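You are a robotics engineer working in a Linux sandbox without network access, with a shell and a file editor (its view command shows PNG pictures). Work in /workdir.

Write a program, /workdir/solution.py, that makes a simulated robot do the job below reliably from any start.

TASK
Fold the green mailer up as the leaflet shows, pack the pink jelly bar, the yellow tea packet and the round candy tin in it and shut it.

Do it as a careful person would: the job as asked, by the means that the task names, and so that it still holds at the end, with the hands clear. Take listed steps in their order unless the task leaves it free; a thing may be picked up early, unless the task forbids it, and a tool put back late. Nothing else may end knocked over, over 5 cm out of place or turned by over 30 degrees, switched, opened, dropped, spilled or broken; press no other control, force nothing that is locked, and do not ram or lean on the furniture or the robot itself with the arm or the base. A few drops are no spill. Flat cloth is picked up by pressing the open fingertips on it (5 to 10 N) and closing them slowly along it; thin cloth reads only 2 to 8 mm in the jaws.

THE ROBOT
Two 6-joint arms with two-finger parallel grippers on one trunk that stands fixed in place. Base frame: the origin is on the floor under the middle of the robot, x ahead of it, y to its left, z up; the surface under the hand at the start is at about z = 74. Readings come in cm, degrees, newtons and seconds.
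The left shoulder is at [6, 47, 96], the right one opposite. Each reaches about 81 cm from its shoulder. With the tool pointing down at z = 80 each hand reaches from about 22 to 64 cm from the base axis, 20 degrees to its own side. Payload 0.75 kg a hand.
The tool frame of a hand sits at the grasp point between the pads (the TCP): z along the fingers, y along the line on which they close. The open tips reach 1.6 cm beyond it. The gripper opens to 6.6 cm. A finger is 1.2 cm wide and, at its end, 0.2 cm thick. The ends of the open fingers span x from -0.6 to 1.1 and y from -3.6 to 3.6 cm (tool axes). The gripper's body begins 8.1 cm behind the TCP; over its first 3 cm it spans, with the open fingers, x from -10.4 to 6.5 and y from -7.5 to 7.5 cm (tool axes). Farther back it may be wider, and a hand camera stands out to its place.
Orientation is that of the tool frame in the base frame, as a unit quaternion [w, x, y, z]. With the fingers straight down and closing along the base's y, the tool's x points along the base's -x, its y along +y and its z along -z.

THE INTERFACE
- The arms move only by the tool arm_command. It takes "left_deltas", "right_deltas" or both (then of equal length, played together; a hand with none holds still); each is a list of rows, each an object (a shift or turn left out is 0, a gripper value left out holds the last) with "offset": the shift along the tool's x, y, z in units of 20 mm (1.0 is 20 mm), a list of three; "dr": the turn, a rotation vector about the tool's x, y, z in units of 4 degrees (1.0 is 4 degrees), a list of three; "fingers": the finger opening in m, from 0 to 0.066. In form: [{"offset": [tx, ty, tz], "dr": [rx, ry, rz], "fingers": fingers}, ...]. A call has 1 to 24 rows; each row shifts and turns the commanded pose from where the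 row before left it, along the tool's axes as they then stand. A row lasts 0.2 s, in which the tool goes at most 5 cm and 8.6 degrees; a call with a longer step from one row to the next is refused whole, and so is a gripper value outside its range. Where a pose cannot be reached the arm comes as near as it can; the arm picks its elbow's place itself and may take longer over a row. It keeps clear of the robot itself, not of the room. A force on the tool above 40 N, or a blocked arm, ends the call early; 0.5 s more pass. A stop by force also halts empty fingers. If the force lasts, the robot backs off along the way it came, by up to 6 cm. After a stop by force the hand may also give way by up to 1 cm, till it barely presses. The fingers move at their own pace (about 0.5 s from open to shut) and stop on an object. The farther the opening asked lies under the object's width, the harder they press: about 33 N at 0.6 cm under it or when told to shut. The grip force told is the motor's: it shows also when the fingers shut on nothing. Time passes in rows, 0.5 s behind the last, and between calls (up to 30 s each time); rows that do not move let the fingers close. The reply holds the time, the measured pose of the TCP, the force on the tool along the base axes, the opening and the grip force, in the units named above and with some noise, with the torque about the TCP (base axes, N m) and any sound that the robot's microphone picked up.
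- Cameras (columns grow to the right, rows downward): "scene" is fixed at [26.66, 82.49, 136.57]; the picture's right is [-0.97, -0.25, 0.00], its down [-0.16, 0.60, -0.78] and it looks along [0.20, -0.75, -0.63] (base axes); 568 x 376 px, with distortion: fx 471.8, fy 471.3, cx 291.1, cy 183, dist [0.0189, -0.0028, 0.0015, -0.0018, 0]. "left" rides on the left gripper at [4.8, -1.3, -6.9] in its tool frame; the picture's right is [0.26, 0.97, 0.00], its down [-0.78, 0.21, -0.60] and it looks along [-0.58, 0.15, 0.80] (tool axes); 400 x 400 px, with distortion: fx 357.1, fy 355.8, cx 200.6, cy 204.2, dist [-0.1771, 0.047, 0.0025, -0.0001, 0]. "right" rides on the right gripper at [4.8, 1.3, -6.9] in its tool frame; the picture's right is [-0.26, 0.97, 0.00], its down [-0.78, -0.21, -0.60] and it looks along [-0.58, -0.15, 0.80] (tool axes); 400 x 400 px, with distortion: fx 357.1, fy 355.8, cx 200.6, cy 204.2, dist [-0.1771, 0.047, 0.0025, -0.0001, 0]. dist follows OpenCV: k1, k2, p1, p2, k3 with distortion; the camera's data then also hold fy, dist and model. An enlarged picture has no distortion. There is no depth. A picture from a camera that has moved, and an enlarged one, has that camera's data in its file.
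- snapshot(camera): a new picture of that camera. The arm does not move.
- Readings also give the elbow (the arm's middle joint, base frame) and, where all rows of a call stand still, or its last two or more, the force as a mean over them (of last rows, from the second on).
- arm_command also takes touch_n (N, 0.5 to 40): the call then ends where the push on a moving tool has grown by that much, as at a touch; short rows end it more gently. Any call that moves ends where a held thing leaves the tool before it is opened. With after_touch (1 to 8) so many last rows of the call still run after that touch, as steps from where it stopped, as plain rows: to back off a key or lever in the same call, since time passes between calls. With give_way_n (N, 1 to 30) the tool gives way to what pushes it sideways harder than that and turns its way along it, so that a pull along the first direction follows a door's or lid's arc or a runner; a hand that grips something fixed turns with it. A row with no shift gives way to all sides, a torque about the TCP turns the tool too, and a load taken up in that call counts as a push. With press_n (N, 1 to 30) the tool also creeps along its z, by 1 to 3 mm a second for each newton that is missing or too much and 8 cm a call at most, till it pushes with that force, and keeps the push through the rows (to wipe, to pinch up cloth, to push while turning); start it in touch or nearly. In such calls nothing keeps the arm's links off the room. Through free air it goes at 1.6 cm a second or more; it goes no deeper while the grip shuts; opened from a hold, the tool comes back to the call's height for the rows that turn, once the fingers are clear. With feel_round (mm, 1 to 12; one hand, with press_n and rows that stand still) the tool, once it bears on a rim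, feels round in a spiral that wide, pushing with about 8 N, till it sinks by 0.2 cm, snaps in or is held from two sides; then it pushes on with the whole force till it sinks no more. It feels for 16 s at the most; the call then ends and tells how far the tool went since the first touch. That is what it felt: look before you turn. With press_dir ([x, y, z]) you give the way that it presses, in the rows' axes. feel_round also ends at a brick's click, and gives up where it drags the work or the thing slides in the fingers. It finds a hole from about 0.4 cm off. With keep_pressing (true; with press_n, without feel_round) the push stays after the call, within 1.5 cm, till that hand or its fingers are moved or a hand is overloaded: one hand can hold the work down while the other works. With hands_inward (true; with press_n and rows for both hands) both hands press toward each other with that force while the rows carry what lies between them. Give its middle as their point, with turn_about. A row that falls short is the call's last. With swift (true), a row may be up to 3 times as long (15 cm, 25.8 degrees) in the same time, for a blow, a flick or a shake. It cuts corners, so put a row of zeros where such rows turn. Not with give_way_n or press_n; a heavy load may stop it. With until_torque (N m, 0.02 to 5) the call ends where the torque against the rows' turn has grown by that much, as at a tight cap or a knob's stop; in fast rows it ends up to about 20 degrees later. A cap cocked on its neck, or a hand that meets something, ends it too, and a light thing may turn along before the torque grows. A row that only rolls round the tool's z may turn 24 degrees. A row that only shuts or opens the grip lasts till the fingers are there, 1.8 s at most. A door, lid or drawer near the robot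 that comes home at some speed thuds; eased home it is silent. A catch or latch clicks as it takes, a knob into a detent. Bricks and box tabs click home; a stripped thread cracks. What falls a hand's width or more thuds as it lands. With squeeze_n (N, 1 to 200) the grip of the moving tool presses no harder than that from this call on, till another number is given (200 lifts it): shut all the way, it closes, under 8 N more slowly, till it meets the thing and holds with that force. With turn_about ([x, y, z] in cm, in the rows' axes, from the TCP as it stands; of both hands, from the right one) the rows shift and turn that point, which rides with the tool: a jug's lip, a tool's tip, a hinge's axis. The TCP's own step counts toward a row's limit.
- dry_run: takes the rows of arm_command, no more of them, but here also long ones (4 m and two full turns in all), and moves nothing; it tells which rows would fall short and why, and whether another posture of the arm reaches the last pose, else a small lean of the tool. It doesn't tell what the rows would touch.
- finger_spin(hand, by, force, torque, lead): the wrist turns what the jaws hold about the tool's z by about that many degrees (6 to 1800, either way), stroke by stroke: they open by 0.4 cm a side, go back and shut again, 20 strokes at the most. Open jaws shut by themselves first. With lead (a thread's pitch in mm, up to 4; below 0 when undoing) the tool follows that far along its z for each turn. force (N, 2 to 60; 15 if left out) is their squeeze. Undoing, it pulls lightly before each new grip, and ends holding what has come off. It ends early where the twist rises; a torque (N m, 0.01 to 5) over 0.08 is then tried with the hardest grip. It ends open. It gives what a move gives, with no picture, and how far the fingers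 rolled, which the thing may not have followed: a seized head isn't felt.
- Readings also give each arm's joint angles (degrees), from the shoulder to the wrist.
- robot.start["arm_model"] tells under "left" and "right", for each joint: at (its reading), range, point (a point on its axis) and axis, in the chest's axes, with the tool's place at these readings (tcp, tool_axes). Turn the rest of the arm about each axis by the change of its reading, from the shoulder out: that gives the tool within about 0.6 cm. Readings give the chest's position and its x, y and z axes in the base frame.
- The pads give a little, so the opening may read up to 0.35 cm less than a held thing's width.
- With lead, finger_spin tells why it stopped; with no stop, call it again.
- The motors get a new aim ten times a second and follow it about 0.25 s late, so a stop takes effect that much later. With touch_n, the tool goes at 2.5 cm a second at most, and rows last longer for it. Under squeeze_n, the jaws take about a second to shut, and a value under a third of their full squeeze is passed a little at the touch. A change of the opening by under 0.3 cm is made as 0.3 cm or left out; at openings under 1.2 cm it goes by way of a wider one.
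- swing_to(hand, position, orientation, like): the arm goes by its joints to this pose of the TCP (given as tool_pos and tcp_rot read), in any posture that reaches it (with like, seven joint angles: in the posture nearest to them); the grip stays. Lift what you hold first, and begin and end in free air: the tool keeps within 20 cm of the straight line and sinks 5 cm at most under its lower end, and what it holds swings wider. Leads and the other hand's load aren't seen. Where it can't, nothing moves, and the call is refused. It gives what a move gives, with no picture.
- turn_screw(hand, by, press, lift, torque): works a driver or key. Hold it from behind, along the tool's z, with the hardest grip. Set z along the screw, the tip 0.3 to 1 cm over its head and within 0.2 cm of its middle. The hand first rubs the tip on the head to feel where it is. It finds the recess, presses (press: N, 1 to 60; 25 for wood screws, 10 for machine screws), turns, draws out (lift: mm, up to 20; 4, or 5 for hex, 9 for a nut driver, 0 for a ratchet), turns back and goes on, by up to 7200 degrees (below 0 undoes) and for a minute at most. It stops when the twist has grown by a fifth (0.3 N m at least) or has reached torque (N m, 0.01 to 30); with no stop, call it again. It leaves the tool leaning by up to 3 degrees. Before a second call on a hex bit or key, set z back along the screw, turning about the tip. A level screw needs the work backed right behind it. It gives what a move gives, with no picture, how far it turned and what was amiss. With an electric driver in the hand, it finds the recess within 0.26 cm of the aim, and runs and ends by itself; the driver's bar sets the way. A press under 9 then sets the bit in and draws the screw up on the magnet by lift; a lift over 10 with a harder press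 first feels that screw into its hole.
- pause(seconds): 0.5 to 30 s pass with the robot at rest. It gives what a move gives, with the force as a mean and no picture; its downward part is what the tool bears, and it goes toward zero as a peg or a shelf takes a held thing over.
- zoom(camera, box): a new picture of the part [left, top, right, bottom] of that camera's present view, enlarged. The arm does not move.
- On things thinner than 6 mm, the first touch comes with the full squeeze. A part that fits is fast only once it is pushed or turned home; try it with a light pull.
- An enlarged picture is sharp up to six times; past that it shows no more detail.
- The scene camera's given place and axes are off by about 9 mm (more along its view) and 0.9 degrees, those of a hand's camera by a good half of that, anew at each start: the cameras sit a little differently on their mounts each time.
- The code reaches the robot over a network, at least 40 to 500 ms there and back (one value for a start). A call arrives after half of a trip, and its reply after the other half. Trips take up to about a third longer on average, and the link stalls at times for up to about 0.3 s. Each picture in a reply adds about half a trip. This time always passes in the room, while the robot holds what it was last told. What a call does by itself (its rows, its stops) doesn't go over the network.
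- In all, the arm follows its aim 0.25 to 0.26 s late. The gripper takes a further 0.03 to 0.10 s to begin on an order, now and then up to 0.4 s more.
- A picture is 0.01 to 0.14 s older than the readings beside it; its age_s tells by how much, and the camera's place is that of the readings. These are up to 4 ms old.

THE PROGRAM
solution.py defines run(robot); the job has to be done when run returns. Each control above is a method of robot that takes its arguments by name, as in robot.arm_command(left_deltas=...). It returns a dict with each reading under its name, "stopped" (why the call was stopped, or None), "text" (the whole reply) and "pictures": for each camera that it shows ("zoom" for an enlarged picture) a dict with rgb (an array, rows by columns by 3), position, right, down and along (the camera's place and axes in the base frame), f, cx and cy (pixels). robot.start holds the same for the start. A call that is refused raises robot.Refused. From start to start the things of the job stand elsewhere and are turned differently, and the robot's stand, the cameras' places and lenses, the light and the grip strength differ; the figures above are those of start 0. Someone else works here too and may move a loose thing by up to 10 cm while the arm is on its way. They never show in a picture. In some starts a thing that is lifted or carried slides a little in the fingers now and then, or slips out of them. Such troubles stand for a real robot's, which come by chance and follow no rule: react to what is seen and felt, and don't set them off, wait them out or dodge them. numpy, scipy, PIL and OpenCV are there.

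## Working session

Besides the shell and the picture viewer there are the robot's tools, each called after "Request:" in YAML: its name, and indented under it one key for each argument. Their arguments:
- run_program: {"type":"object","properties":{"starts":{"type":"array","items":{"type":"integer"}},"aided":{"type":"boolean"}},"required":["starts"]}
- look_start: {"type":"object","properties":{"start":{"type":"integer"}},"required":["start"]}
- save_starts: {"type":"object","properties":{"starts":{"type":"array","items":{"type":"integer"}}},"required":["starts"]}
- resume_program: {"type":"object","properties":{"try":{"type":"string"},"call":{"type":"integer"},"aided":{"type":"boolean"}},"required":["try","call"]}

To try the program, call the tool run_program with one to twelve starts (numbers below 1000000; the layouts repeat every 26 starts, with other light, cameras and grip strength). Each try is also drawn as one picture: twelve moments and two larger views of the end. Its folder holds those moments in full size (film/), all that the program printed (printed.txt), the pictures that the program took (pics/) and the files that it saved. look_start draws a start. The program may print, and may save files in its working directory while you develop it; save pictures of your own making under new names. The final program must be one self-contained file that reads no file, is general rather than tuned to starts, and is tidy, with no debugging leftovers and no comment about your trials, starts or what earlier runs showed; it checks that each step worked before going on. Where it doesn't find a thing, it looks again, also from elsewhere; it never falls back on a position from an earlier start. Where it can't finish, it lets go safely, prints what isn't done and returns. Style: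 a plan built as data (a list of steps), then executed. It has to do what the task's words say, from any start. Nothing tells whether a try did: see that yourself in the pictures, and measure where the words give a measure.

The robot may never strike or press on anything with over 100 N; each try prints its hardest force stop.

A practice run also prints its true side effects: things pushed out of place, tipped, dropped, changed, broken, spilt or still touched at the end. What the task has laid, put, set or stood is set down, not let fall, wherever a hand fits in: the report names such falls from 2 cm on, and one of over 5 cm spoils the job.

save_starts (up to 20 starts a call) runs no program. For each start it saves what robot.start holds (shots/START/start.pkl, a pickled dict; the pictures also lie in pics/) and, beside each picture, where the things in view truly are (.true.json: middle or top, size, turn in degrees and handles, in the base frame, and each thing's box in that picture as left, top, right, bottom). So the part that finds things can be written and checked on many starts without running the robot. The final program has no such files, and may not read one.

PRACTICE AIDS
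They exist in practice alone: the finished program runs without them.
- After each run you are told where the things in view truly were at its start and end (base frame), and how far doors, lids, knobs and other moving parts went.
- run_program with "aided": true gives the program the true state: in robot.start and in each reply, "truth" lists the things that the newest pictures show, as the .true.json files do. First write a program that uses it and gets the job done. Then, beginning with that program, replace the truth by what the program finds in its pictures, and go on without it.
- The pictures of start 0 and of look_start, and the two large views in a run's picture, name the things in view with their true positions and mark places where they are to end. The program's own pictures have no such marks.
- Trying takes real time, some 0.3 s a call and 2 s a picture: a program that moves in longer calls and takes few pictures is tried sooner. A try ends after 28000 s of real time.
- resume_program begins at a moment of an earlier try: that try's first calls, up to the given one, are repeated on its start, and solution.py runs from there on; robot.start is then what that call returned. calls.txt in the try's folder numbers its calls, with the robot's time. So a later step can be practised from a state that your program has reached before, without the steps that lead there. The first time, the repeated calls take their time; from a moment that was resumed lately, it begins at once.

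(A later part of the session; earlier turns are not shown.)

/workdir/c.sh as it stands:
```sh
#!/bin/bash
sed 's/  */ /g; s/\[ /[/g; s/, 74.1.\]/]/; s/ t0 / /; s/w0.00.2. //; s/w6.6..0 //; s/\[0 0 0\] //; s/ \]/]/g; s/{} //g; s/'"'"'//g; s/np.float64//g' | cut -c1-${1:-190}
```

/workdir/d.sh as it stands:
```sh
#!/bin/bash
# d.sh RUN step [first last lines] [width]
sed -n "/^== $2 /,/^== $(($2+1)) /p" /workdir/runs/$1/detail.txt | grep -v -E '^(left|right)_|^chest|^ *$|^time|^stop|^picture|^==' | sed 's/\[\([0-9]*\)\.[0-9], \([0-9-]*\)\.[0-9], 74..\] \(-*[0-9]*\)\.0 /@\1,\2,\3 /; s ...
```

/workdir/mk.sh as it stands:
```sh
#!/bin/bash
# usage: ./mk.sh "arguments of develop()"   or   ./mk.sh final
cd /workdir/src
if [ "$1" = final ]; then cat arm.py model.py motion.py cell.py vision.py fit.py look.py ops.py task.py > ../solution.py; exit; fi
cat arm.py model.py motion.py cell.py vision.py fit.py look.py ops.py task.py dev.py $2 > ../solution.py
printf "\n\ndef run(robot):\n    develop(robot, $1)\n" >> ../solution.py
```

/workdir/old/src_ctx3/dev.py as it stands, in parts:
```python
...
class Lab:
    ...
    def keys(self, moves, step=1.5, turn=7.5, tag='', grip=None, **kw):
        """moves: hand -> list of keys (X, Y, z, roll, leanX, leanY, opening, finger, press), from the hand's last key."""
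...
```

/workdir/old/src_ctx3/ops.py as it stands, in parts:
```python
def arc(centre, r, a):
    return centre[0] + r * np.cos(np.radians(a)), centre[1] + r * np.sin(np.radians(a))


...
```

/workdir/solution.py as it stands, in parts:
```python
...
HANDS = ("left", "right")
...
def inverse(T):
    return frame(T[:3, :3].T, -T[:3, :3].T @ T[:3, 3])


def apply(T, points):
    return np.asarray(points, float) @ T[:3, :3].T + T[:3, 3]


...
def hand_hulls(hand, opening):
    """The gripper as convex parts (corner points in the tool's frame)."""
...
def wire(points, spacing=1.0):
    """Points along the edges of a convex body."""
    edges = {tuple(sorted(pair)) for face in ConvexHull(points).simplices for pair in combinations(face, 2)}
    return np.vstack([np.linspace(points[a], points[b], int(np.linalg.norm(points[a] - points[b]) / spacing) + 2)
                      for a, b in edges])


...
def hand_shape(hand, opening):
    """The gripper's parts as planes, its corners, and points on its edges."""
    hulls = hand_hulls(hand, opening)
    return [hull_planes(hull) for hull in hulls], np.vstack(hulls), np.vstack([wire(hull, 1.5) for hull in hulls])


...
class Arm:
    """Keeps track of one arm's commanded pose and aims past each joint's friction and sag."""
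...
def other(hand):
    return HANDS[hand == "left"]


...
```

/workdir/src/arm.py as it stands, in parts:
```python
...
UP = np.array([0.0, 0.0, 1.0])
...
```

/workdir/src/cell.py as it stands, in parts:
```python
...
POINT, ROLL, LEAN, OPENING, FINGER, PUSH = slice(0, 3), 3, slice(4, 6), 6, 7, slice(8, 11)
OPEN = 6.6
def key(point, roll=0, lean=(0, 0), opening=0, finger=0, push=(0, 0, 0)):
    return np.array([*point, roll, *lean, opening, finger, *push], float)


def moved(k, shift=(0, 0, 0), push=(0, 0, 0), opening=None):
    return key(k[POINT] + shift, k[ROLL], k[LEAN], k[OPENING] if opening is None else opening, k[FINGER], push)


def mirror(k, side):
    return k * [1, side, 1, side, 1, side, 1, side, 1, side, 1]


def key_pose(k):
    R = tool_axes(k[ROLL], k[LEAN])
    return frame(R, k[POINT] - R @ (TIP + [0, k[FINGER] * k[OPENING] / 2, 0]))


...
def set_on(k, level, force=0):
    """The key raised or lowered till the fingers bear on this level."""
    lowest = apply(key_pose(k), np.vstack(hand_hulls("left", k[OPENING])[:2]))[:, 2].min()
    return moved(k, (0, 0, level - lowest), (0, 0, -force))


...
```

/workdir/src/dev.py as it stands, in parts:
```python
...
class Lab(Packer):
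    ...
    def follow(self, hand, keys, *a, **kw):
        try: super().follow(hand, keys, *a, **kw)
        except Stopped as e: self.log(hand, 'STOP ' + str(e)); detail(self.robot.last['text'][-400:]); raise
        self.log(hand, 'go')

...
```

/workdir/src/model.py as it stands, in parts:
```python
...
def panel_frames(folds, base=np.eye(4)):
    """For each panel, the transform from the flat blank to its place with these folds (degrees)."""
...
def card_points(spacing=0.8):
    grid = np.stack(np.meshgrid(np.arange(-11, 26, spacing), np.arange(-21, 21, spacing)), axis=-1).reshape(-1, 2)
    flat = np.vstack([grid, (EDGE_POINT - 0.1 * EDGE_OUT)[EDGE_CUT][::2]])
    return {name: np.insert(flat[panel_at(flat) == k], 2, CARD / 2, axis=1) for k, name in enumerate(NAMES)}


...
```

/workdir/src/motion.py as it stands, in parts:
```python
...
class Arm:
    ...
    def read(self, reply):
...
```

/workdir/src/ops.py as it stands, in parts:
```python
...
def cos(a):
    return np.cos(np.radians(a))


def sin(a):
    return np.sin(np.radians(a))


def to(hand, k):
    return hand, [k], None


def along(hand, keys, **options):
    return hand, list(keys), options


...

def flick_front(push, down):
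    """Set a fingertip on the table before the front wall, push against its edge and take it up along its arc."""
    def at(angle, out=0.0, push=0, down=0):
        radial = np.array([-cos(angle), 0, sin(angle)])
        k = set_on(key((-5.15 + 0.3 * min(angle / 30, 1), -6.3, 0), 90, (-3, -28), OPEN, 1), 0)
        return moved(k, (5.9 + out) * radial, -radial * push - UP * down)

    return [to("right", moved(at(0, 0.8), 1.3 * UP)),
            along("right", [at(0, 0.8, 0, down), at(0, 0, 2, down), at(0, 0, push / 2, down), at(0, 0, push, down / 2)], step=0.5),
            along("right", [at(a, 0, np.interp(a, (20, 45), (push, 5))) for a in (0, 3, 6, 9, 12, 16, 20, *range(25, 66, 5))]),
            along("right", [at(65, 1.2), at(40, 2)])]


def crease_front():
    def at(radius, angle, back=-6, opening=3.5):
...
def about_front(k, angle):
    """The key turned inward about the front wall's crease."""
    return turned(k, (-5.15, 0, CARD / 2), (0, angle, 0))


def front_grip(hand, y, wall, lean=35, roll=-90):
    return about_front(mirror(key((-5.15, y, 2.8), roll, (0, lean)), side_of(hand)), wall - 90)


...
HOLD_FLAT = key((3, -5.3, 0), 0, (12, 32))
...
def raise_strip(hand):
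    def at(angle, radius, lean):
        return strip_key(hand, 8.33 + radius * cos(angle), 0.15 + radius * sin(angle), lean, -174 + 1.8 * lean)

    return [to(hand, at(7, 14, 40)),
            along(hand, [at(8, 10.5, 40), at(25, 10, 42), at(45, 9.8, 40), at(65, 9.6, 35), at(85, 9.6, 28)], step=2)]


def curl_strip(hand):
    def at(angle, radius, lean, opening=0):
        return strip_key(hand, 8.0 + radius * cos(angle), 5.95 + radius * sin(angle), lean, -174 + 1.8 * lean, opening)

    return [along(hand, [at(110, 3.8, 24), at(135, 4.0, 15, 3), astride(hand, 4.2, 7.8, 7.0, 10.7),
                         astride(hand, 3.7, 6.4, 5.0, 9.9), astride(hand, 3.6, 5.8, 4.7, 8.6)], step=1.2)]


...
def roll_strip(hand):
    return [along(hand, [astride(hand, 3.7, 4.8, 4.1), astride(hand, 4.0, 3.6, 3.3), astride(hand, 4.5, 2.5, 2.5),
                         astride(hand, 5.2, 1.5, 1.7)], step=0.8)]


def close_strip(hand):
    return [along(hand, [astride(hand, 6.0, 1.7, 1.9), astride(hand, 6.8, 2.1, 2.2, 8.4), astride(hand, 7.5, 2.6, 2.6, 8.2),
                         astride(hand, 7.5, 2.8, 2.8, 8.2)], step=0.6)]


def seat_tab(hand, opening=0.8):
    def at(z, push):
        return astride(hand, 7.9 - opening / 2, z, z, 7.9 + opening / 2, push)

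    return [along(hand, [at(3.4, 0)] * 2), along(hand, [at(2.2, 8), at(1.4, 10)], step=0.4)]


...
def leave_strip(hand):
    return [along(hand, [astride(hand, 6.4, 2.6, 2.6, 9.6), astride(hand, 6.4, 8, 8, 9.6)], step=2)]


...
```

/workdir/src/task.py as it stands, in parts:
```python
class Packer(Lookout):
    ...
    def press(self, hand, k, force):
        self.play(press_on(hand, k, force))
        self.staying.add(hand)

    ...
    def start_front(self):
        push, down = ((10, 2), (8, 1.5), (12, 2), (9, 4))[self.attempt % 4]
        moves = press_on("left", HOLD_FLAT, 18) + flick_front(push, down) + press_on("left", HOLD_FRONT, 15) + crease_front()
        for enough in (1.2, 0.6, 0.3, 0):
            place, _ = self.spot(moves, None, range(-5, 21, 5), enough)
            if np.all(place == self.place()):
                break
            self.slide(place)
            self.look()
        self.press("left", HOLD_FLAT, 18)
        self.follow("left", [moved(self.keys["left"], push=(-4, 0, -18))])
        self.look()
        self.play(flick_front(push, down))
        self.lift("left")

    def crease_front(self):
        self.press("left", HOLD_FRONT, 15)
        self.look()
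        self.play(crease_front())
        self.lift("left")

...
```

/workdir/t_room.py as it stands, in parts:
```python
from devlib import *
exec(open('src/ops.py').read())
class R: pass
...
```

```bash
cd /workdir; python - <<'E'
s=open('src/ops.py').read()
a=s.index("def flick_front"); b=s.index("def crease_front")
s=s[:a]+'''def flick_front(push, down):
    """Set a fingertip on the table before the front wall, push against its edge and take it up along its arc."""
    def at(angle, out=0.0, push=0, down=0):
        radial, onward = np.array([[-cos(angle), 0, sin(angle)], [sin(angle), 0, cos(angle)]])
        k = set_on(key((-5.15 + 0.3 * min(angle / 30, 1), -6.3, 0), 90, (-3, -28), OPEN, 1), 0)
        return moved(k, (5.9 + out) * radial, -radial * push - UP * down + onward * min(angle / 5, 3.5) * (push > 0))

    return [to("right", moved(at(0, 0.8), 1.3 * UP)),
            along("right", [at(0, 0.8, 0, down), at(0, 0, 3, down), at(0, 0, push / 2, down), at(0, 0, push, down / 2)], step=0.5),
            along("right", [at(a, 0, np.interp(a, (30, 55), (push, 6))) for a in (0, 3, 6, 9, 12, 16, 20, *range(25, 56, 5))]),
            along("right", [at(55, 1.2), at(35, 2)])]


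'''+s[b:]
open('src/ops.py','w').write(s)
s=open('src/task.py').read()
s=s.replace("((10, 2), (8, 1.5), (12, 2), (9, 4))[self.attempt % 4]","((14, 5), (13, 7), (16, 6))[self.attempt % 3]")
s=s.replace('''self.press("left", HOLD_FLAT, 18)
        self.follow("left", [moved(self.keys["left"], push=(-4, 0, -18))])''','''self.press("left", HOLD_FLAT, 22)
        self.follow("left", [moved(self.keys["left"], push=(-5, 0, -22))])''')
open('src/task.py','w').write(s)
E
./mk.sh "resume='062', last=1"; grep -n "^1 \[" runs/062_start{1,9}/log.txt
```

```text
runs/062_start1/log.txt:8:1 [53] start the front wall's fold x5 t=389 cpu=40 [33 18 22] f=25
runs/062_start9/log.txt:6:1 [55] start the front wall's fold x3 t=263 cpu=26 [33 19 17] f=28
```

Request:
resume_program:
  try: "062_start3"
  call: 55
  aided: true

```text
start 3: the program ran to its end; ended at 266 s after 58 calls; force stops 1, the hardest at 40 N; side effects: none; picture: runs/066_start3/film.png
truly, at the start (base frame, cm): green mailer middle [37.0, 21.5, 74.1], turned -79.0 degrees; pink jelly bar middle [49.7, -9.5, 75.8], turned 112.0 degrees; green mailer inside top [37.4, 21.6, 74.3], turned -79.0 degrees; yellow tea packet middle [42.7, -12.3, 75.8], turned 112.0 degrees; round candy tin middle [57.5, -6.3, 75.8], turned 112.0 degrees; green mailer right inner wall middle [40.3, 4.2, 74.1], turned to -0.0 degrees (shut 90.0, open 0.0); preserves board middle [50.3, -9.2, 74.4], turned 112.0 degrees; green mailer front wall middle [29.1, 20.0, 74.1], turned to -0.0 degrees (shut 90.0, open 0.0); green mailer right front ear middle [31.2, 10.0, 74.1], turned to -0.0 degrees (shut 90.0, open 0.0); green mailer right wall top middle [39.7, 7.3, 74.1], turned to -0.0 degrees (shut 90.0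, open 0.0); green mailer right outer wall middle [39.1, 10.5, 74.1], turned to -0.0 degrees (shut 90.0, open 0.0); green mailer left front ear middle [27.3, 30.1, 74.1], turned to -0.0 degrees (shut 90.0, open 0.0); green mailer back wall middle [44.9, 23.0, 74.1], turned to -0.0 degrees (shut 90.0, open 0.0); green mailer right back ear middle [46.7, 12.9, 74.1], turned to 0.0 degrees (shut 90.0, open 0.0); green mailer left outer wall middle [34.9, 32.6, 74.1], turned to -0.0 degrees (shut 90.0, open 0.0); green mailer left wall top middle [34.3, 35.7, 74.1], turned to -0.0 degrees (shut 90.0, open 0.0)
truly, at the end (base frame, cm): green mailer middle [38.4, 18.7, 74.2], turned -88.0 degrees; pink jelly bar middle [49.7, -9.5, 75.8], turned 112.0 degrees; green mailer inside top [38.8, 18.7, 74.3], turned -88.0 degrees; yellow tea packet middle [42.7, -12.3, 75.8], turned 112.0 degrees; round candy tin middle [57.5, -6.3, 75.8], turned 112.0 degrees; green mailer left inner wall middle [37.9, 36.3, 74.2], turned to -0.2 degrees (shut 90.0, open 0.0); green mailer right inner wall middle [38.9, 1.0, 74.2], turned to -0.0 degrees (shut 90.0, open 0.0); green mailer left wall top middle [38.0, 33.1, 74.2], turned to -0.2 degrees (shut 90.0, open 0.0); green mailer right wall top middle [38.8, 4.2, 74.2], turned to 0.5 degrees (shut 90.0, open 0.0); green mailer left front ear middle [30.5, 28.7, 75.5], turned to 0.4 degrees (shut 90.0, open 0.0); green mailer left outer wall middle [38.1, 29.9, 74.2], turned to 0.7 degrees (shut 90.0, open 0.0); green mailer right outer wall middle [38.7, 7.4, 74.2], turned to 0.1 degrees (shut 90.0, open 0.0); green mailer right front ear middle [31.1, 8.2, 75.5], turned to 0.1 degrees (shut 90.0, open 0.0); preserves board middle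 [50.3, -9.2, 74.4], turned 112.0 degrees; green mailer right back ear middle [46.6, 8.6, 74.2], turned to 0.9 degrees (shut 90.0, open 0.0); green mailer left back ear middle [46.0, 29.1, 74.2], turned to 0.6 degrees (shut 90.0, open 0.0)
truly, parts that move: green mailer right inner wall turns from 90 (shut) to 0 (open) degrees: -0 at the start, -0 to -0 on the way, -0 at the end; green mailer front wall turns from 90 (shut) to 0 (open) degrees: -0 at the start, -0 to 59.8 on the way, 28.3 at the end; green mailer right front ear turns from 90 (shut) to 0 (open) degrees: -0 at the start, -0 to 0.1 on the way, 0.1 at the end; green mailer right wall top turns from 90 (shut) to 0 (open) degrees: -0 at the start, -0 to 0.6 on the way, 0.5 at the end; green mailer right outer wall turns from 90 (shut) to 0 (open) degrees: -0 at the start, -0 to 0.9 on the way, 0.1 at the end; green mailer left front ear turns from 90 (shut) to 0 (open) degrees: -0 at the start, -0 to 0.4 on the way, 0.4 at the end; green mailer back wall turns from 90 (shut) to 0 (open) degrees: -0 at the start, -0 to 0.3 on the way, 0.2 at the end; green mailer right back ear turns from 90 (shut) to 0 (open) degrees: 0 at the start, 0 to 0.9 on the way, 0.9 at the end
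```

```bash
cd /workdir; cat runs/066*/log.txt | cut -c1-160; ./d.sh 066_start3 1 | grep -v LOOK | tail -12
```

```text
  ! 75 Stopped('stopped in row 8 (left hand): the force on the tool passed its limit at 40 N (the readings are from after the stop); the commanded pose is no ['
1 [55] start the front wall's fold x2 t=260 cpu=11 [39 19  1] f=28
end [38.4, 18.7, 74.2] -88.0 t0 fw=29
drag [38.08 19.63 4.96] -> [39. 18. -1.]
89 dragged l [0.38 10.89 0.19] w0.00/17 [-10 3 2] @38,18,-86 
90 go l [0. 11.14 2.37] w0.00/17 [-2 0 -9] @38,18,-86 
91 go r [-0.13 -11.04 2.48] w0.00/16 [12 14 -8] @38,18,-86 
97 to l [2.81 -5.26 2.42] w0.00/18 [-10 6 2] @38,18,-86 
98 go l [2.91 -5.13 0.2] w0.00/16 [1 -4 21] @38,18,-86 
99 go l [2.71 -4.98 0.26] w0.00/17 [11 -8 20] @37,18,-87 
102 to r [-12.05 -6.26 1.78] [-2 -2 2] @37,18,-87 
103 go r [-10.7 -6.29 0.65] [-25 -16 2] @38,18,-88 fw=4 
104 go r [-7.87 -6.31 4.97] [-17 -15 4] @38,18,-88 fw=60 
105 go r [-11.21 -6.29 4.64] [12 19 -6] @38,18,-88 fw=28 
106 go l [3.14 -5.33 2.48] w0.00/17 [11 -8 -10] @38,18,-88 fw=28 
```

```bash
cd /workdir; ./d.sh 066_start3 1 | sed -n 11,20p;  grep -A9 -m1 "^--- 75" runs/066_start3/text.txt | cut -c1-260; grep -B1 -A5 -m1 "^--- 71" runs/066_start3/text.txt | cut -c1-160
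```

```text
69 to l [2.98 -5.26 2.48] w0.00/17 [-10 6 2] @37,18,-84 
70 go l [2.93 -5.15 0.21] w0.00/17 [-5 -2 22] @37,18,-84 
71 go l [2.86 -5.04 0.22] w0.00/17 [17 -10 23] @37,18,-84 
73 LOOK r m0 [37.8 18.6 6.1] miss [0.09 -0.09] 0.1 true 
74 to r [-12.13 -6.32 1.33] [4 7 0] @37,18,-84 
75 STOP stopped in row 8 (left hand): the force on the tool passed its limit at 40 N (the readings are from after the stop); the commanded pose is now
: [18.49, -22.0, 108.41]
right joints allow a turn about the tools z of: [220.0, -130.0]
TROUBLE Stopped(stopped in row 8 (left hand): the force on the tool passed its limit at 40 N (the readings are from after the stop); the commanded pos
84 LOOK lr m0 [38.1 19.6 5.] miss [0.04 0.01] 0.4 true 
--- 75 arm_command {'right_deltas': 8} stopped in row 8 (left hand): the force on the tool passed its limit at 40 N (the readings are from after the stop); the commanded pose is now the measured one 
time: 174.8
left_tool_pos: [42.04, 15.3, 76.11]
left_tcp_rot: [-0.088, -0.047, 0.954, -0.283]
left_force: [6.6, -1.6, 13.1]
left_wrist_torque: [-0.09, 0.09, -0.14]
left_gripper_width: 0.0
left_gripper_force: 0.1
left_joint angles: [28.1, 40.6, 0.0, 97.6, 50.7, 45.3, -4.3]
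left_elbow: [27.19, 35.72, 114.91]
chest axes: [[1.0, 0.0, 0.0004], [0.0, 1.0, 0.0002], [-0.0004, -0.0002, 1.0]]
--- 71 arm_command {'left_deltas': 1} None 
time: 166.7
left_tool_pos: [42.01, 14.99, 76.06]
left_tcp_rot: [-0.09, -0.048, 0.953, -0.286]
left_force: [17.8, -7.8, 22.6]
left_wrist_torque: [-0.12, -0.43, 0.22]
```

```bash
cd /workdir; python - <<'E'
s=open('src/task.py').read()
s=s.replace('''        self.follow("left", [moved(self.keys["left"], push=(-5, 0, -22))])\n''','')
s=s.replace("((14, 5), (13, 7), (16, 6))","((13, 6), (14, 8), (12, 5))")
open('src/task.py','w').write(s)
E
./d.sh 062_start0 11 | cut -c1-170 | head -48; ./d.sh 062_start6 11 | cut -c1-150 | grep -v "^\(TROUBLE\|:\|.*joints allow\)" | head -20
```

```text
drag [39.64 3.04 49.02] -> [47. 4.5 4.]
359 dragged r [-4.75 -0.59 2.61] w0.20/21 [-1 -1 2] [47.9, 5.7, 75.7] -88.0 t17 bw=89 fw=89 lbe=90 lfe=89 low=25 l=-12 rbe=89 rfe=89 riw=99 row=90 rwt
360 go r [-6.28 -3.54 6.77] w3.39/0 [9 9 -8] @47,5,-88 bw=89 fw=88 lfe=89 l=-13 rbe=89 rfe=89 riw=99 row=90 rwt=80 
365 LOOK rl m0 [47.1 5.3 1.6] l=-15 lfe=93 lbe=93 lw=9 lo=27 miss [0.05 -0.08] -0.2 true lfe=89
366 to r [-5.21 -4.67 7.29] w3.81/0 [-2 0 0] @47,5,-88 bw=89 fw=88 lfe=89 l=-13 rbe=89 rfe=89 riw=99 row=90 rwt=80 
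367 go r [-5.21 -1.6 2.67] w0.17/33 [0 -1 1] @47,5,-88 bw=89 fw=89 lbe=90 lfe=89 low=25 l=-13 rbe=89 rfe=89 riw=99 row=90 rwt=80 
369 LOOK l m0 [47. 5.1 2.4] l=-14 lfe=90 lbe=91 lw=7 lo=28 rw=3 miss [0.16 -0.33] 1.3 true lo=25
370 go r [-5.37 -1.34 2.62] w0.17/34 [-5 -4 -3] @46,5,-88 t1 bw=89 fw=89 lbe=90 lfe=89 low=25 l=-13 rbe=89 rfe=89 riw=99 row=90 rwt=80 
371 to l [-0.16 21.92 2.07] [5 -2 2] @46,5,-88 t1 bw=89 fw=89 lfe=89 low=25 rbe=89 rfe=89 riw=99 row=90 rwt=80 
372 go l [-0.64 9.41 9.69] [-12 9 1] @46,5,-88 t1 bw=89 fw=89 lbe=90 lfe=89 liw=6 llw=10 low=84 lwt=7 rfe=89 riw=99 row=90 rwt=80 
373 go l [-0.24 3.72 7.04] w5.12/2 [-14 16 16] @47,5,-88 t1 bw=89 fw=89 lbe=90 lfe=90 liw=10 llw=10 low=90 lwt=69 rfe=89 riw=99 row=90 rwt=80 
374 STOP stopped in row 7 (left hand): the force on the tool passed its limit at 40 N (the readings are from after the stop); the commanded pose is no
6.1]
left joints allow a turn about the tools z of: [50.0, -300.0]
TROUBLE Stopped(stopped in row 7 (left hand): the force on the tool passed its limit at 40 N (the readings are from after the stop); the commanded pos
383 LOOK lr m1 [47.5 5.1 1.1] l=-14 lfe=86 lbe=89 lw=10 lo=54 li=43 miss [0.16 0.21] 0.4 true lt=43
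384 to r [-5.26 -4.57 7.28] w3.81/0 [-1 1 1] @47,5,-89 bw=89 fw=89 lbe=91 lfe=90 l=-13 rbe=89 rfe=89 riw=99 row=90 rwt=80 
385 go r [-5.19 -1.48 2.75] w0.17/33 [0 2 1] @47,5,-89 bw=89 fw=89 lbe=91 lfe=90 low=49 l=-13 rbe=89 rfe=89 riw=99 row=90 rwt=80 
387 LOOK l m0 [47.3 5.2 1.2] l=-14 fl=-6 lfe=102 lbe=101 lw=12 lo=54 li=43 miss [0. 0.26] 0.1 true lfe=90 lbe=91 lo=49
388 go r [-5.03 -1.48 2.71] w0.17/33 [10 10 -4] @47,5,-89 t1 bw=89 fw=89 lbe=91 lfe=90 low=49 l=-13 rbe=89 rfe=89 riw=99 row=90 rwt=80 
389 to l [-0.54 22.02 1.73] [1 0 0] @47,5,-89 t1 bw=89 fw=89 lbe=91 lfe=90 liw=1 lwt=43 rbe=89 rfe=89 riw=99 row=90 rwt=80 
390 go l [-0.81 9.23 9.5] [-13 8 2] @47,5,-89 t1 bw=90 fw=89 lbe=91 lfe=90 liw=1 llw=10 low=65 lwt=46 rfe=89 riw=99 row=90 rwt=80 
391 go l [-0.65 3.06 7.27] w5.10/0 [-12 10 17] @47,5,-89 bw=90 fw=88 lbe=91 lfe=90 liw=3 llw=10 low=90 lwt=72 rfe=89 riw=99 row=90 rwt=80 
392 STOP stopped in row 7 (left hand): the force on the tool passed its limit at 40 N (the readings are from after the stop) (hand on the other arm); 
]
left joints allow a turn about the tools z of: [40.0, -300.0]
TROUBLE Stopped(stopped in row 7 (left hand): the force on the tool passed its limit at 40 N (the readings are from after the stop) (hand on the other
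401 LOOK lr m0 [47.9 4.7 0.9] l=-14 lfe=87 lbe=90 lw=10 lo=55 li=50 miss [0.05 0.22] 0.1 true lt=47
402 to r [-5.15 -4.59 7.28] w3.78/0 [6 5 1] @48,4,-89 bw=89 fw=88 lfe=90 l=-13 rbe=89 rfe=89 riw=99 row=90 rwt=80 
403 go r [-5.16 -1.37 2.92] w0.17/33 [4 4 2] @47,5,-89 bw=89 fw=89 lbe=91 lfe=90 low=51 l=-13 rbe=89 rfe=89 riw=99 row=90 rwt=80 
405 LOOK l m0 [47.9 4.6 1.2] l=-13 fl=-5 lfe=112 lbe=114 lw=10 lo=54 lt=5 li=45 miss [0.05 0.03] 0.3 true lfe=90 lbe=91 lo=51
406 go r [-5.21 -1.33 2.8] w0.17/33 [12 9 -3] @47,4,-89 t1 bw=89 fw=90 lbe=91 lfe=90 low=51 l=-13 rbe=89 rfe=89 riw=99 row=90 rwt=80 
407 to l [-0.44 22.17 1.91] [0 0 2] @47,4,-89 t1 bw=89 fw=90 lbe=91 lfe=90 liw=1 lwt=47 rbe=89 rfe=89 riw=99 row=90 rwt=80 
408 go l [-0.76 9.24 9.45] [-13 8 0] @47,4,-89 t1 bw=90 fw=90 lbe=91 lfe=90 liw=1 llw=10 low=65 lwt=49 rfe=89 riw=99 row=90 rwt=80 
409 go l [-0.66 3.15 7.31] w5.12/1 [-16 14 19] @47,4,-89 bw=88 fw=89 lbe=91 lfe=90 liw=2 llw=10 low=90 lwt=73 rfe=89 riw=99 row=90 rwt=80 
410 STOP stopped in row 8 (left hand): the force on the tool passed its limit at 40 N (the readings are from after the stop) (hand on the other arm); 
]
left joints allow a turn about the tools z of: [40.0, -300.0]
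TROUBLE Stopped(stopped in row 8 (left hand): the force on the tool passed its limit at 40 N (the readings are from after the stop) (hand on the other
420 LOOK lr m1 [49.1 4.2 4.1] l=-13 lfe=87 lbe=89 lw=11 lo=55 lt=6 li=46 rw=-7 miss [0.06 0.25] 0.3 true lt=50
421 to r [-5.13 -4.7 7.2] w3.75/0 [-2 -1 0] @49,4,-86 bw=90 fw=88 lfe=90 l=-12 rbe=89 rfe=89 riw=99 row=90 rwt=80 
422 go r [-5.06 -1.4 2.94] w0.17/32 [-6 -6 2] @49,4,-86 bw=90 fw=89 lbe=91 lfe=90 low=51 l=-12 rbe=89 rfe=89 riw=99 row=90 rwt=80 
424 LOOK l m0 [49.2 4. 4.1] l=-13 lfe=86 lbe=89 lw=14 lo=54 lt=6 li=48 miss [0.06 0.03] 0.5 true lfe=90
425 go r [-5.16 -1.19 2.89] w0.17/33 [4 4 -4] @49,4,-86 t1 bw=90 fw=89 lbe=91 lfe=90 low=51 l=-12 rbe=89 rfe=89 riw=99 row=90 rwt=80 
426 to l [-0.28 22.01 2.12] [6 -2 3] @49,4,-86 t1 bw=90 fw=89 lfe=90 liw=1 low=51 lwt=50 rbe=89 rfe=89 riw=99 row=90 rwt=80 
427 go l [-0.94 9.36 9.36] [-12 9 1] @49,4,-86 t1 bw=90 fw=89 lbe=91 lfe=90 liw=1 llw=10 low=63 lwt=52 rfe=89 riw=99 row=90 rwt=80 
428 go l [-0.63 3.39 7.06] w5.10/1 [-14 15 16] @49,4,-86 bw=88 fw=88 lbe=91 lfe=91 liw=5 llw=10 low=90 lwt=73 rfe=89 riw=99 row=90 rwt=80 
429 STOP stopped in row 7 (left hand): the force on the tool passed its limit at 40 N (the readings are from after the stop); the commanded pose is no
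drag [45.98 -3.73 33.09] -> [47. 1.5 10.]
346 dragged r [-5.19 -0.73 2.64] w0.21/19 [-2 -2 3] [47.4, 2.2, 76.0] -82.0 t18 bw=89 fw=88 lbe=91 lfe=88 low=25 l=-11 rbe=89 rfe=89 riw=98 row=90 rwt
347 go r [-6.82 -3.67 6.63] w3.42/0 [9 8 -10] @46,2,-83 bw=89 fw=88 lbe=91 lfe=88 l=-12 rbe=89 rfe=89 riw=98 rlw=1 row=90 rwt=81 
351 LOOK rl m0 [46.6 2.2 7.5] l=-14 lfe=92 lbe=94 lw=11 lo=25 miss [-0.07 -0.05] 0.2 true lfe=88 lbe=91
352 to r [-5.32 -4.79 7.2] w3.80/0 [-9 -6 1] @46,2,-83 bw=89 fw=88 lbe=91 lfe=88 l=-12 rbe=89 rfe=89 riw=98 rlw=1 row=90 rwt=81 
353 go r [-5.07 -1.48 2.72] w0.19/34 [1 -1 1] @46,2,-83 bw=89 fw=89 lbe=91 lfe=88 low=25 l=-12 rbe=89 rfe=89 riw=98 row=90 rwt=81 
355 LOOK l m0 [46.6 2. 7.8] l=-14 lfe=90 lbe=92 lw=9 lo=25 miss [-0.15 -0.35] 0.3 true 
356 go r [-5.04 -1.16 2.73] w0.19/34 [8 4 -4] @46,2,-83 t1 bw=89 fw=89 lbe=91 lfe=88 low=25 l=-12 rbe=89 rfe=89 riw=98 row=90 rwt=81 
357 to l [-0.04 22.14 2.09] [5 -2 2] @46,2,-83 t1 bw=89 fw=89 lfe=88 low=25 rbe=89 rfe=89 riw=98 row=90 rwt=81 
358 go l [-0.36 9.59 9.5] [-10 10 0] @46,2,-83 t1 bw=89 fw=89 lbe=91 lfe=89 liw=6 llw=12 low=83 lwt=6 rfe=89 riw=98 row=90 rwt=81 
359 go l [-0.09 3.63 6.89] w5.14/2 [-13 18 13] @46,2,-83 bw=89 fw=89 lbe=91 lfe=91 liw=11 llw=12 low=90 lwt=67 rfe=89 riw=98 row=90 rwt=81 
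360 STOP stopped in row 7 (left hand): the force on the tool passed its limit at 40 N (the readings are from after the stop); the commanded pose is no
369 LOOK lr m1 [47.4 1.6 6.] l=-14 lfe=97 lbe=94 lw=10 lo=52 li=48 miss [-0.01 0.07] -0.3 true lt=42
370 to r [-5.09 -4.7 7.1] w3.76/0 [-3 -2 0] @47,1,-84 bw=89 fw=89 lbe=92 lfe=89 l=-12 rbe=89 rfe=89 riw=98 rlw=1 row=90 rwt=81 
371 go r [-4.97 -1.42 2.96] w0.19/33 [-6 -5 1] @47,1,-84 bw=89 fw=89 lbe=92 lfe=89 low=50 l=-12 rbe=89 rfe=89 riw=98 row=90 rwt=81 
373 LOOK l m0 [47.5 1.5 6.1] l=-14 lfe=101 lbe=98 lw=9 lo=52 li=47 miss [-0.1 -0.16] 0.3 true lfe=89 lbe=92
374 go r [-5.05 -1.24 2.94] w0.19/33 [13 10 -3] @47,1,-85 bw=89 fw=89 lbe=92 lfe=89 low=50 l=-12 rbe=89 rfe=89 riw=98 row=90 rwt=81 
375 to l [-0.38 22.14 2.02] [2 -1 1] @47,1,-85 t1 bw=89 fw=89 lfe=89 liw=1 low=50 lwt=42 rbe=89 rfe=89 riw=98 row=90 rwt=81 
376 go l [-0.7 9.43 9.28] [-10 11 1] @47,1,-85 t1 bw=91 fw=89 lbe=92 lfe=89 liw=1 llw=12 low=67 lwt=45 rfe=89 riw=98 row=90 rwt=81 
377 go l [-0.43 3.35 7.08] w5.10/1 [-13 16 15] @47,1,-85 bw=91 fw=88 lbe=92 lfe=91 liw=4 llw=12 low=90 lwt=72 rfe=89 riw=98 row=90 rwt=81 
```

```bash
cd /workdir; grep -c "other arm" runs/06[0-2]*/text.txt | tr '\n' ' '; cat > t_hh.py <<'E'
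import re,sys,pickle,numpy as np
np.set_printoptions(precision=1,suppress=True)
g={}; exec(open('/workdir/solution.py').read(),g); globals().update(g)
def calls(run):
    out={}
    for blk in open(f'runs/{run}/text.txt').read().split('--- ')[1:]:
        n=int(blk.split()[0]); d={}
        for l in blk.split('\n')[1:]:
            if ': ' in l:
                k,v=l.split(': ',1)
                try: d[k]=eval(v)
                except: pass
        d['head']=blk.split('\n')[0]; out[n]=d
    return out
def load(run,step):
    st,arms,n=pickle.load(open(f'runs/{run}/state{step}.pkl','rb'))
    start=pickle.load(open(f'runs/{run}/start.pkl','rb'))
    A={h:Arm(h,start) for h in HANDS}
    for h in HANDS: A[h].offset=arms[h]['offset']
    return A,st
if __name__=='__main__' or 1:
  import __main__
  if len(sys.argv)>2 and 't_hh' in sys.argv[0]:
    run=sys.argv[1]; A,st=load(run,1); C=calls(run)
    for n in map(int,sys.argv[2:]):
        for h in HANDS: A[h].read(C[n])
        res=[]
        for h in HANDS:
            o=other(h); planes=hand_shape(h,round(A[h].width))[0]
            for j,hull in enumerate(hand_hulls(o,A[o].width)):
                P=apply(inverse(A[h].true)@A[o].true,wire(hull,0.3))
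                for i,part in enumerate(planes): res.append((round((P@part[:,:3].T+part[:,3]).max(axis=1).min(),1),h[0],i,j))
        print(n,sorted(res)[:3],C[n]['left_force'],C[n]['right_force'],C[n]['left_wrist_torque'],C[n]['left_joint angles'])
E
python t_hh.py 062_start0 372 373 374 391 392 409 410; for s in 4 9 1; do ./d.sh 062_start$s 11 | grep " go l" | head -4 | cut -c1-170 | sed 's/[rfb][a-z]*=[0-9-]* //g'; done; ls runs/062_start0/pics | sed -n '1,3p;$p'
```

```text
runs/060_start0/text.txt:0 runs/060_start17/text.txt:0 runs/060_start6/text.txt:6 runs/061_start0/text.txt:10 runs/061_start1/text.txt:0 runs/061_start14/text.txt:0 runs/061_start17/text.txt:0 runs/061_start21/text.txt:0 runs/061_start22/text.txt:0 runs/061_start3/text.txt:0 runs/061_start4/text.txt:0 runs/061_start6/text.txt:0 runs/061_start7/text.txt:0 runs/062_start0/text.txt:14 runs/062_start1/text.txt:0 runs/062_start10/text.txt:0 runs/062_start21/text.txt:0 runs/062_start3/text.txt:0 runs/062_start4/text.txt:0 runs/062_start6/text.txt:6 runs/062_start9/text.txt:0 372 [(np.float64(3.2), 'l', 5, 5), (np.float64(3.6), 'r', 5, 5), (np.float64(6.2), 'l', 3, 5)] [-12.1, 8.7, 1.2] [-1.1, -1.3, -2.1] [-0.12, -0.31, 0.16] [32.6, 26.6, 0.0, 99.2, 28.4, 36.1, -114.1]
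373 [(np.float64(0.9), 'r', 5, 2), (np.float64(1.0), 'l', 2, 5), (np.float64(1.1), 'r', 5, 0)] [-14.5, 15.8, 15.9] [6.0, 3.7, -2.3] [0.22, 0.13, 0.06] [40.6, 36.8, 0.0, 83.5, 4.3, 47.5, -129.1]
374 [(np.float64(0.1), 'l', 2, 5), (np.float64(0.1), 'r', 5, 2), (np.float64(1.5), 'l', 3, 5)] [12.8, -13.4, 3.9] [4.4, 3.4, -1.0] [0.42, 0.24, -0.01] [43.2, 42.1, 0.0, 73.3, -5.6, 58.0, -126.3]
391 [(np.float64(0.5), 'l', 2, 5), (np.float64(0.5), 'r', 5, 2), (np.float64(0.7), 'l', 0, 5)] [-12.7, 10.1, 17.2] [6.9, 6.5, -4.2] [0.33, 0.27, 0.17] [40.8, 37.2, 0.0, 82.3, 5.1, 48.2, -130.4]
392 [(np.float64(0.1), 'l', 2, 5), (np.float64(0.1), 'r', 5, 2), (np.float64(1.3), 'l', 3, 5)] [12.2, -11.4, 5.4] [3.7, 2.0, 2.0] [1.16, 0.37, 0.15] [43.3, 42.6, 0.0, 72.2, -5.6, 58.5, -126.6]
409 [(np.float64(0.6), 'l', 2, 5), (np.float64(0.6), 'r', 5, 2), (np.float64(0.7), 'r', 5, 0)] [-16.6, 13.9, 18.8] [6.7, 4.5, -3.8] [0.25, 0.22, 0.2] [40.7, 38.4, 0.0, 80.0, 5.0, 49.3, -130.4]
410 [(np.float64(-0.3), 'l', 2, 5), (np.float64(-0.2), 'r', 5, 2), (np.float64(1.2), 'l', 3, 5)] [11.1, -12.9, 6.0] [4.2, 2.3, 2.7] [1.78, 0.16, 0.1] [43.7, 44.1, 0.0, 69.4, -6.6, 60.0, -127.2]
362 go l [-0.78 9.45 9.29] [-11 12 2] @49,3,-79 t1 llliw=6 llw=10 low=82 lwt=6 
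363 go l [-0.63 3.85 5.55] w5.12/0 [-10 13 4] @49,3,-79 llliw=10 llw=10 low=90 lwt=86 
364 go l [-0.73 5.28 1.33] w3.25/1 [-13 17 5] @49,3,-79 llliw=57 low=89 lwt=98 
365 go l [-1.01 7.5 1.89] w0.93/19 [13 -18 -11] @49,3,-78 t1 llliw=109 low=90 lwt=71 
395 go l [-0.75 9.19 9.56] [-10 9 1] @47,6,-81 t1 llliw=6 llw=11 low=84 lwt=7 
396 go l [-0.49 3.83 5.76] w5.13/1 [-9 13 5] @47,6,-81 llliw=11 llw=11 low=90 lwt=81 
397 go l [-0.53 5.39 1.62] w3.15/2 [-9 15 7] @47,5,-81 llliw=54 low=90 lwt=99 
398 go l [-0.75 7.49 2.01] w0.99/14 [6 -7 -11] @47,6,-80 t1 llliw=109 low=90 lwt=71 
429 go l [-0.42 9.29 9.86] [-10 10 2] @49,4,-80 t1 llliw=6 llw=10 low=84 lwt=7 
430 go l [-0.33 3.83 6.13] w5.12/0 [-11 14 4] @49,4,-80 llliw=11 llw=10 low=90 lwt=77 
431 go l [-0.09 5.4 2.21] w3.07/1 [-10 16 6] @49,4,-80 llliw=52 low=90 lwt=99 
432 go l [-0.58 7.54 2.28] w0.99/12 [5 -5 -11] @49,4,-79 llliw=110 llw=10 low=90 lwt=71 
000_left.json
000_left.png
000_right.json
531_zoom.png
```

```bash
cd /workdir; sed -i 's/res.append((round((P@part\[:,:3\].T+part\[:,3\]).max(axis=1).min(),1),/res.append((float(round((P@part[:,:3].T+part[:,3]).max(axis=1).min(),1)),/' t_hh.py; python t_hh.py 062_start4 363 364 365 | cut -c1-70; python t_hh.py 062_start9 396 397 | cut -c1-70;  python t_hh.py 062_start1 430 431 | cut -c1-70; python t_hh.py 062_start6 359 360 | cut -c1-70; cat > t_h2.py <<'E'
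from t_hh import *
def dist(ka,kb,a='left'):
    res=[]; K={a:ka,other(a):kb}
    for h in HANDS:
        o=other(h); planes=hand_shape(h,round(K[h][OPENING]))[0]
        for j,hull in enumerate(hand_hulls(o,K[o][OPENING])):
            P=apply(inverse(key_pose(K[h]))@key_pose(K[o]),wire(hull,0.5))
            for i,part in enumerate(planes): res.append((float(round((P@part[:,:3].T+part[:,3]).max(axis=1).min(),1)),h[0],i,j))
    return min(res)
if __name__=='__main__':
  h='left'
  keys=[k for m in raise_strip(h)+curl_strip(h)+roll_strip(h)+close_strip(h)+seat_tab(h)+leave_strip(h) for k in m[1]][5:]
  for y,lean in ((1.5,35),(2.5,35),(1.5,45),(2.5,42),(3,45)):
    print(y,lean,[dist(k,front_grip('right',y,88.5,lean))[0] for k in keys])
  print(apply(key_pose(front_grip('right',1.5,88.5)),hand_hulls('right',0)[5])[::2])
  print(apply(key_pose(keys[5]),hand_hulls('left',5)[2])[::1])
E
python t_h2.py
```

```text
363 [(0.8, 'r', 5, 2), (0.9, 'l', 2, 5), (1.8, 'l', 0, 5)] [-12.2, 11.
364 [(1.1, 'l', 3, 5), (1.2, 'l', 2, 1), (1.2, 'r', 5, 3)] [-15.5, 14.
365 [(2.4, 'l', 2, 1), (2.7, 'l', 3, 5), (2.9, 'r', 5, 3)] [16.3, -15.
396 [(0.7, 'r', 5, 2), (0.8, 'l', 2, 5), (1.3, 'l', 0, 5)] [-11.2, 10.
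397 [(1.2, 'l', 3, 5), (1.3, 'r', 5, 3), (1.4, 'l', 2, 1)] [-11.3, 13.
430 [(0.7, 'r', 5, 2), (0.8, 'l', 2, 5), (1.4, 'l', 0, 5)] [-13.3, 12.
431 [(0.8, 'l', 3, 5), (0.9, 'r', 5, 3), (1.1, 'l', 2, 1)] [-13.2, 14.
359 [(0.8, 'r', 5, 2), (1.0, 'l', 2, 5), (1.1, 'r', 5, 0)] [-15.0, 16.
360 [(0.1, 'l', 2, 5), (0.1, 'r', 5, 2), (1.5, 'l', 3, 5)] [12.3, -14.
1.5 35 [3.2, 1.5, 1.1, 0.6, 0.8, 0.7, 0.5, 1.3, 1.3, 1.0, 1.1, 1.7, 2.3, 2.4, 1.9, 1.9, 2.3, 2.2, 2.4, 0.4]
2.5 35 [3.7, 1.9, 1.8, 0.7, 0.9, 0.9, 0.6, 1.4, 2.1, 1.9, 2.0, 2.6, 2.8, 2.6, 2.1, 2.1, 3.1, 2.9, 2.8, 0.6]
1.5 45 [5.1, 2.8, 2.7, 1.5, 1.8, 1.3, 0.9, 1.6, 2.2, 1.8, 2.1, 2.5, 2.9, 2.9, 2.4, 2.4, 3.1, 2.9, 3.0, 1.1]
2.5 42 [5.3, 2.9, 2.9, 1.7, 2.0, 1.5, 1.1, 1.8, 2.6, 2.3, 2.5, 2.9, 3.0, 2.9, 2.4, 2.4, 3.4, 3.2, 3.1, 1.4]
3 45 [6.4, 3.9, 3.9, 2.8, 3.0, 2.4, 2.1, 2.0, 3.0, 2.7, 3.0, 3.4, 3.3, 3.1, 2.7, 2.7, 3.6, 3.7, 3.3, 2.5]
[[-3.4  1.4 16.9]
 [-3.5  1.2 19.8]
 [-3.5 -3.6 19.3]
 [-3.4 -6.5 16.7]
 [-3.4 -2.8 16.2]]
[[-6.  14.3 11.8]
 [-6.2 14.8 14.4]
 [-2.2  0.2 15.3]
 [-2.4  0.8 17.8]
 [-2.2 15.4 11.9]
 [-2.4 15.9 14.4]
 [ 1.7  1.3 15.3]
 [ 1.5  1.8 17.9]]
```

```bash
cd /workdir; cat > t_h3.py <<'E'
from t_h2 import *
h='left'
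keys=[k for m in raise_strip(h)+curl_strip(h)+roll_strip(h)+close_strip(h)+seat_tab(h)+leave_strip(h) for k in m[1]][6:]
folds={'front':90,'back':90,'lid':-14,'right outer':90,'right top':81,'right inner':98,'left outer':90,**{f'{s} {w} ear':90 for s in HANDS for w in ('front','back')}}
F=panel_frames(folds); CP=card_points(0.3)
cloud=np.vstack([apply(F[n],p) for n,p in CP.items() if n!='front'])
def clr(hand,k,cloud=cloud):
    P=apply(inverse(key_pose(k)),cloud)
    return min((P@part[:,:3].T+part[:,3]).max(axis=1).min() for part in hand_shape(hand,round(k[OPENING],1))[0])
if __name__=='__main__':
  for roll in (-90,90):
   for z in (2.8,3.6):
    for y,lean in ((1.5,35),(2.5,35),(3.2,35),(1.5,45),(2.2,42),(2.5,45),(1.5,52)):
        k=about_front(mirror(key((-5.15,y,z),roll,(0,lean)),-1),-1.5)
        d=[dist(kk,k)[0] for kk in keys]
        print(roll,z,y,lean,'hands',min(d[:-1]),d[-1],'card %.1f %.1f'%(clr('right',k),clr('right',moved(k,opening=3.8))))
  print([round(float(clr('left',k,np.vstack([apply(F[n],CP[n]) for n in ('lid','left wing','flap','back','front')]))),1) for k in keys])
E
python t_h3.py; for s in 21 9; do ./d.sh 062_start$s 8 | grep -B4 -m1 STOP| cut -c1-170 | sed 's/ l[a-z]*=[0-9-]*//g'; done
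```

```text
-90 2.8 1.5 35 hands 0.5 0.4 card 1.1 1.1
-90 2.8 2.5 35 hands 0.6 0.6 card 0.4 0.5
-90 2.8 3.2 35 hands 0.7 0.7 card -0.0 0.0
-90 2.8 1.5 45 hands 0.9 1.1 card -0.1 -0.1
-90 2.8 2.2 42 hands 0.8 1.1 card -0.1 -0.1
-90 2.8 2.5 45 hands 1.6 2.0 card -0.6 -0.6
-90 2.8 1.5 52 hands 2.0 2.6 card -1.0 -0.9
-90 3.6 1.5 35 hands 0.6 0.4 card 1.7 1.7
-90 3.6 2.5 35 hands 0.7 0.6 card 1.0 1.1
-90 3.6 3.2 35 hands 0.9 0.6 card 0.6 0.6
-90 3.6 1.5 45 hands 1.3 1.1 card 0.6 0.6
-90 3.6 2.2 42 hands 1.3 1.1 card 0.5 0.5
-90 3.6 2.5 45 hands 1.8 2.0 card 0.0 0.1
-90 3.6 1.5 52 hands 2.0 2.5 card -0.2 -0.2
90 2.8 1.5 35 hands 0.0 2.1 card 0.4 0.4
90 2.8 2.5 35 hands 0.6 2.7 card -0.2 -0.2
90 2.8 3.2 35 hands 1.1 3.1 card -0.6 -0.6
90 2.8 1.5 45 hands 1.2 3.2 card -0.8 -0.8
90 2.8 2.2 42 hands 1.3 3.2 card -0.8 -0.7
90 2.8 2.5 45 hands 1.9 3.7 card -1.0 -1.0
90 2.8 1.5 52 hands 2.0 3.9 card -1.0 -0.9
90 3.6 1.5 35 hands 0.2 1.7 card 1.0 1.1
90 3.6 2.5 35 hands 0.7 2.4 card 0.5 0.5
90 3.6 3.2 35 hands 1.2 2.7 card 0.1 0.1
90 3.6 1.5 45 hands 1.4 2.8 card -0.1 -0.1
90 3.6 2.2 42 hands 1.5 2.9 card -0.1 -0.1
90 3.6 2.5 45 hands 2.0 3.7 card -0.5 -0.5
90 3.6 1.5 52 hands 2.2 3.9 card -0.9 -0.9
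[2.1, 2.5, 2.4, 2.2, 2.0, 1.8, 1.6, 1.2, 1.0, 1.0, 1.1, 1.1, 1.2, 1.3, 1.3, 1.1, 1.0, 1.3, 2.2]
303 go r [-0.69 -9.4 9.45] [-7 -14 1] @38,8,-94 bw=86 fw=87 rbe=88 rfe=90 riw=6 row=83 rwt=7 
304 go r [-0.62 -3.75 5.8] w5.14/0 [-10 -22 5] @38,8,-94 bw=86 fw=88 rbe=90 rfe=90 riw=10 row=90 rwt=83 
305 go r [-0.69 -5.23 1.48] w3.23/1 [4 9 1] @38,8,-93 bw=86 fw=88 rbe=90 rfe=90 riw=55 row=90 rwt=99 
306 go r [-0.86 -7.44 2.12] w0.97/16 [14 30 -12] @38,8,-94 t2 bw=86 fw=89 rbe=90 rfe=90 riw=112 row=90 rwt=68 
307 STOP stopped in row 2 (right hand): the force on the tool passed its limit at 40 N (the readings are from after the stop); the commanded pose is n
294 go r [-0.43 -9.73 9.13] [-16 -11 1] @34,9,-75 bw=87 fw=88 rbe=89 rfe=88 riw=6 rlw=1 row=81 rwt=7 
295 go r [-0.53 -3.87 5.56] w5.10/1 [-9 -10 4] @34,10,-74 bw=87 fw=88 rbe=90 rfe=89 riw=10 rlw=1 row=90 rwt=86 
296 go r [-0.58 -5.32 1.25] w3.24/1 [-21 -21 4] @34,10,-73 bw=87 fw=88 rbe=90 rfe=90 riw=56 rlw=1 row=90 rwt=99 
297 go r [-0.95 -7.58 1.54] w0.99/14 [16 15 -12] @34,10,-74 t1 bw=87 fw=88 rbe=90 rfe=90 riw=111 rlw=1 row=90 rwt=69 
298 STOP stopped in row 2 (right hand): the force on the tool passed its limit at 40 N (the readings are from after the stop); the commanded pose is n
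```

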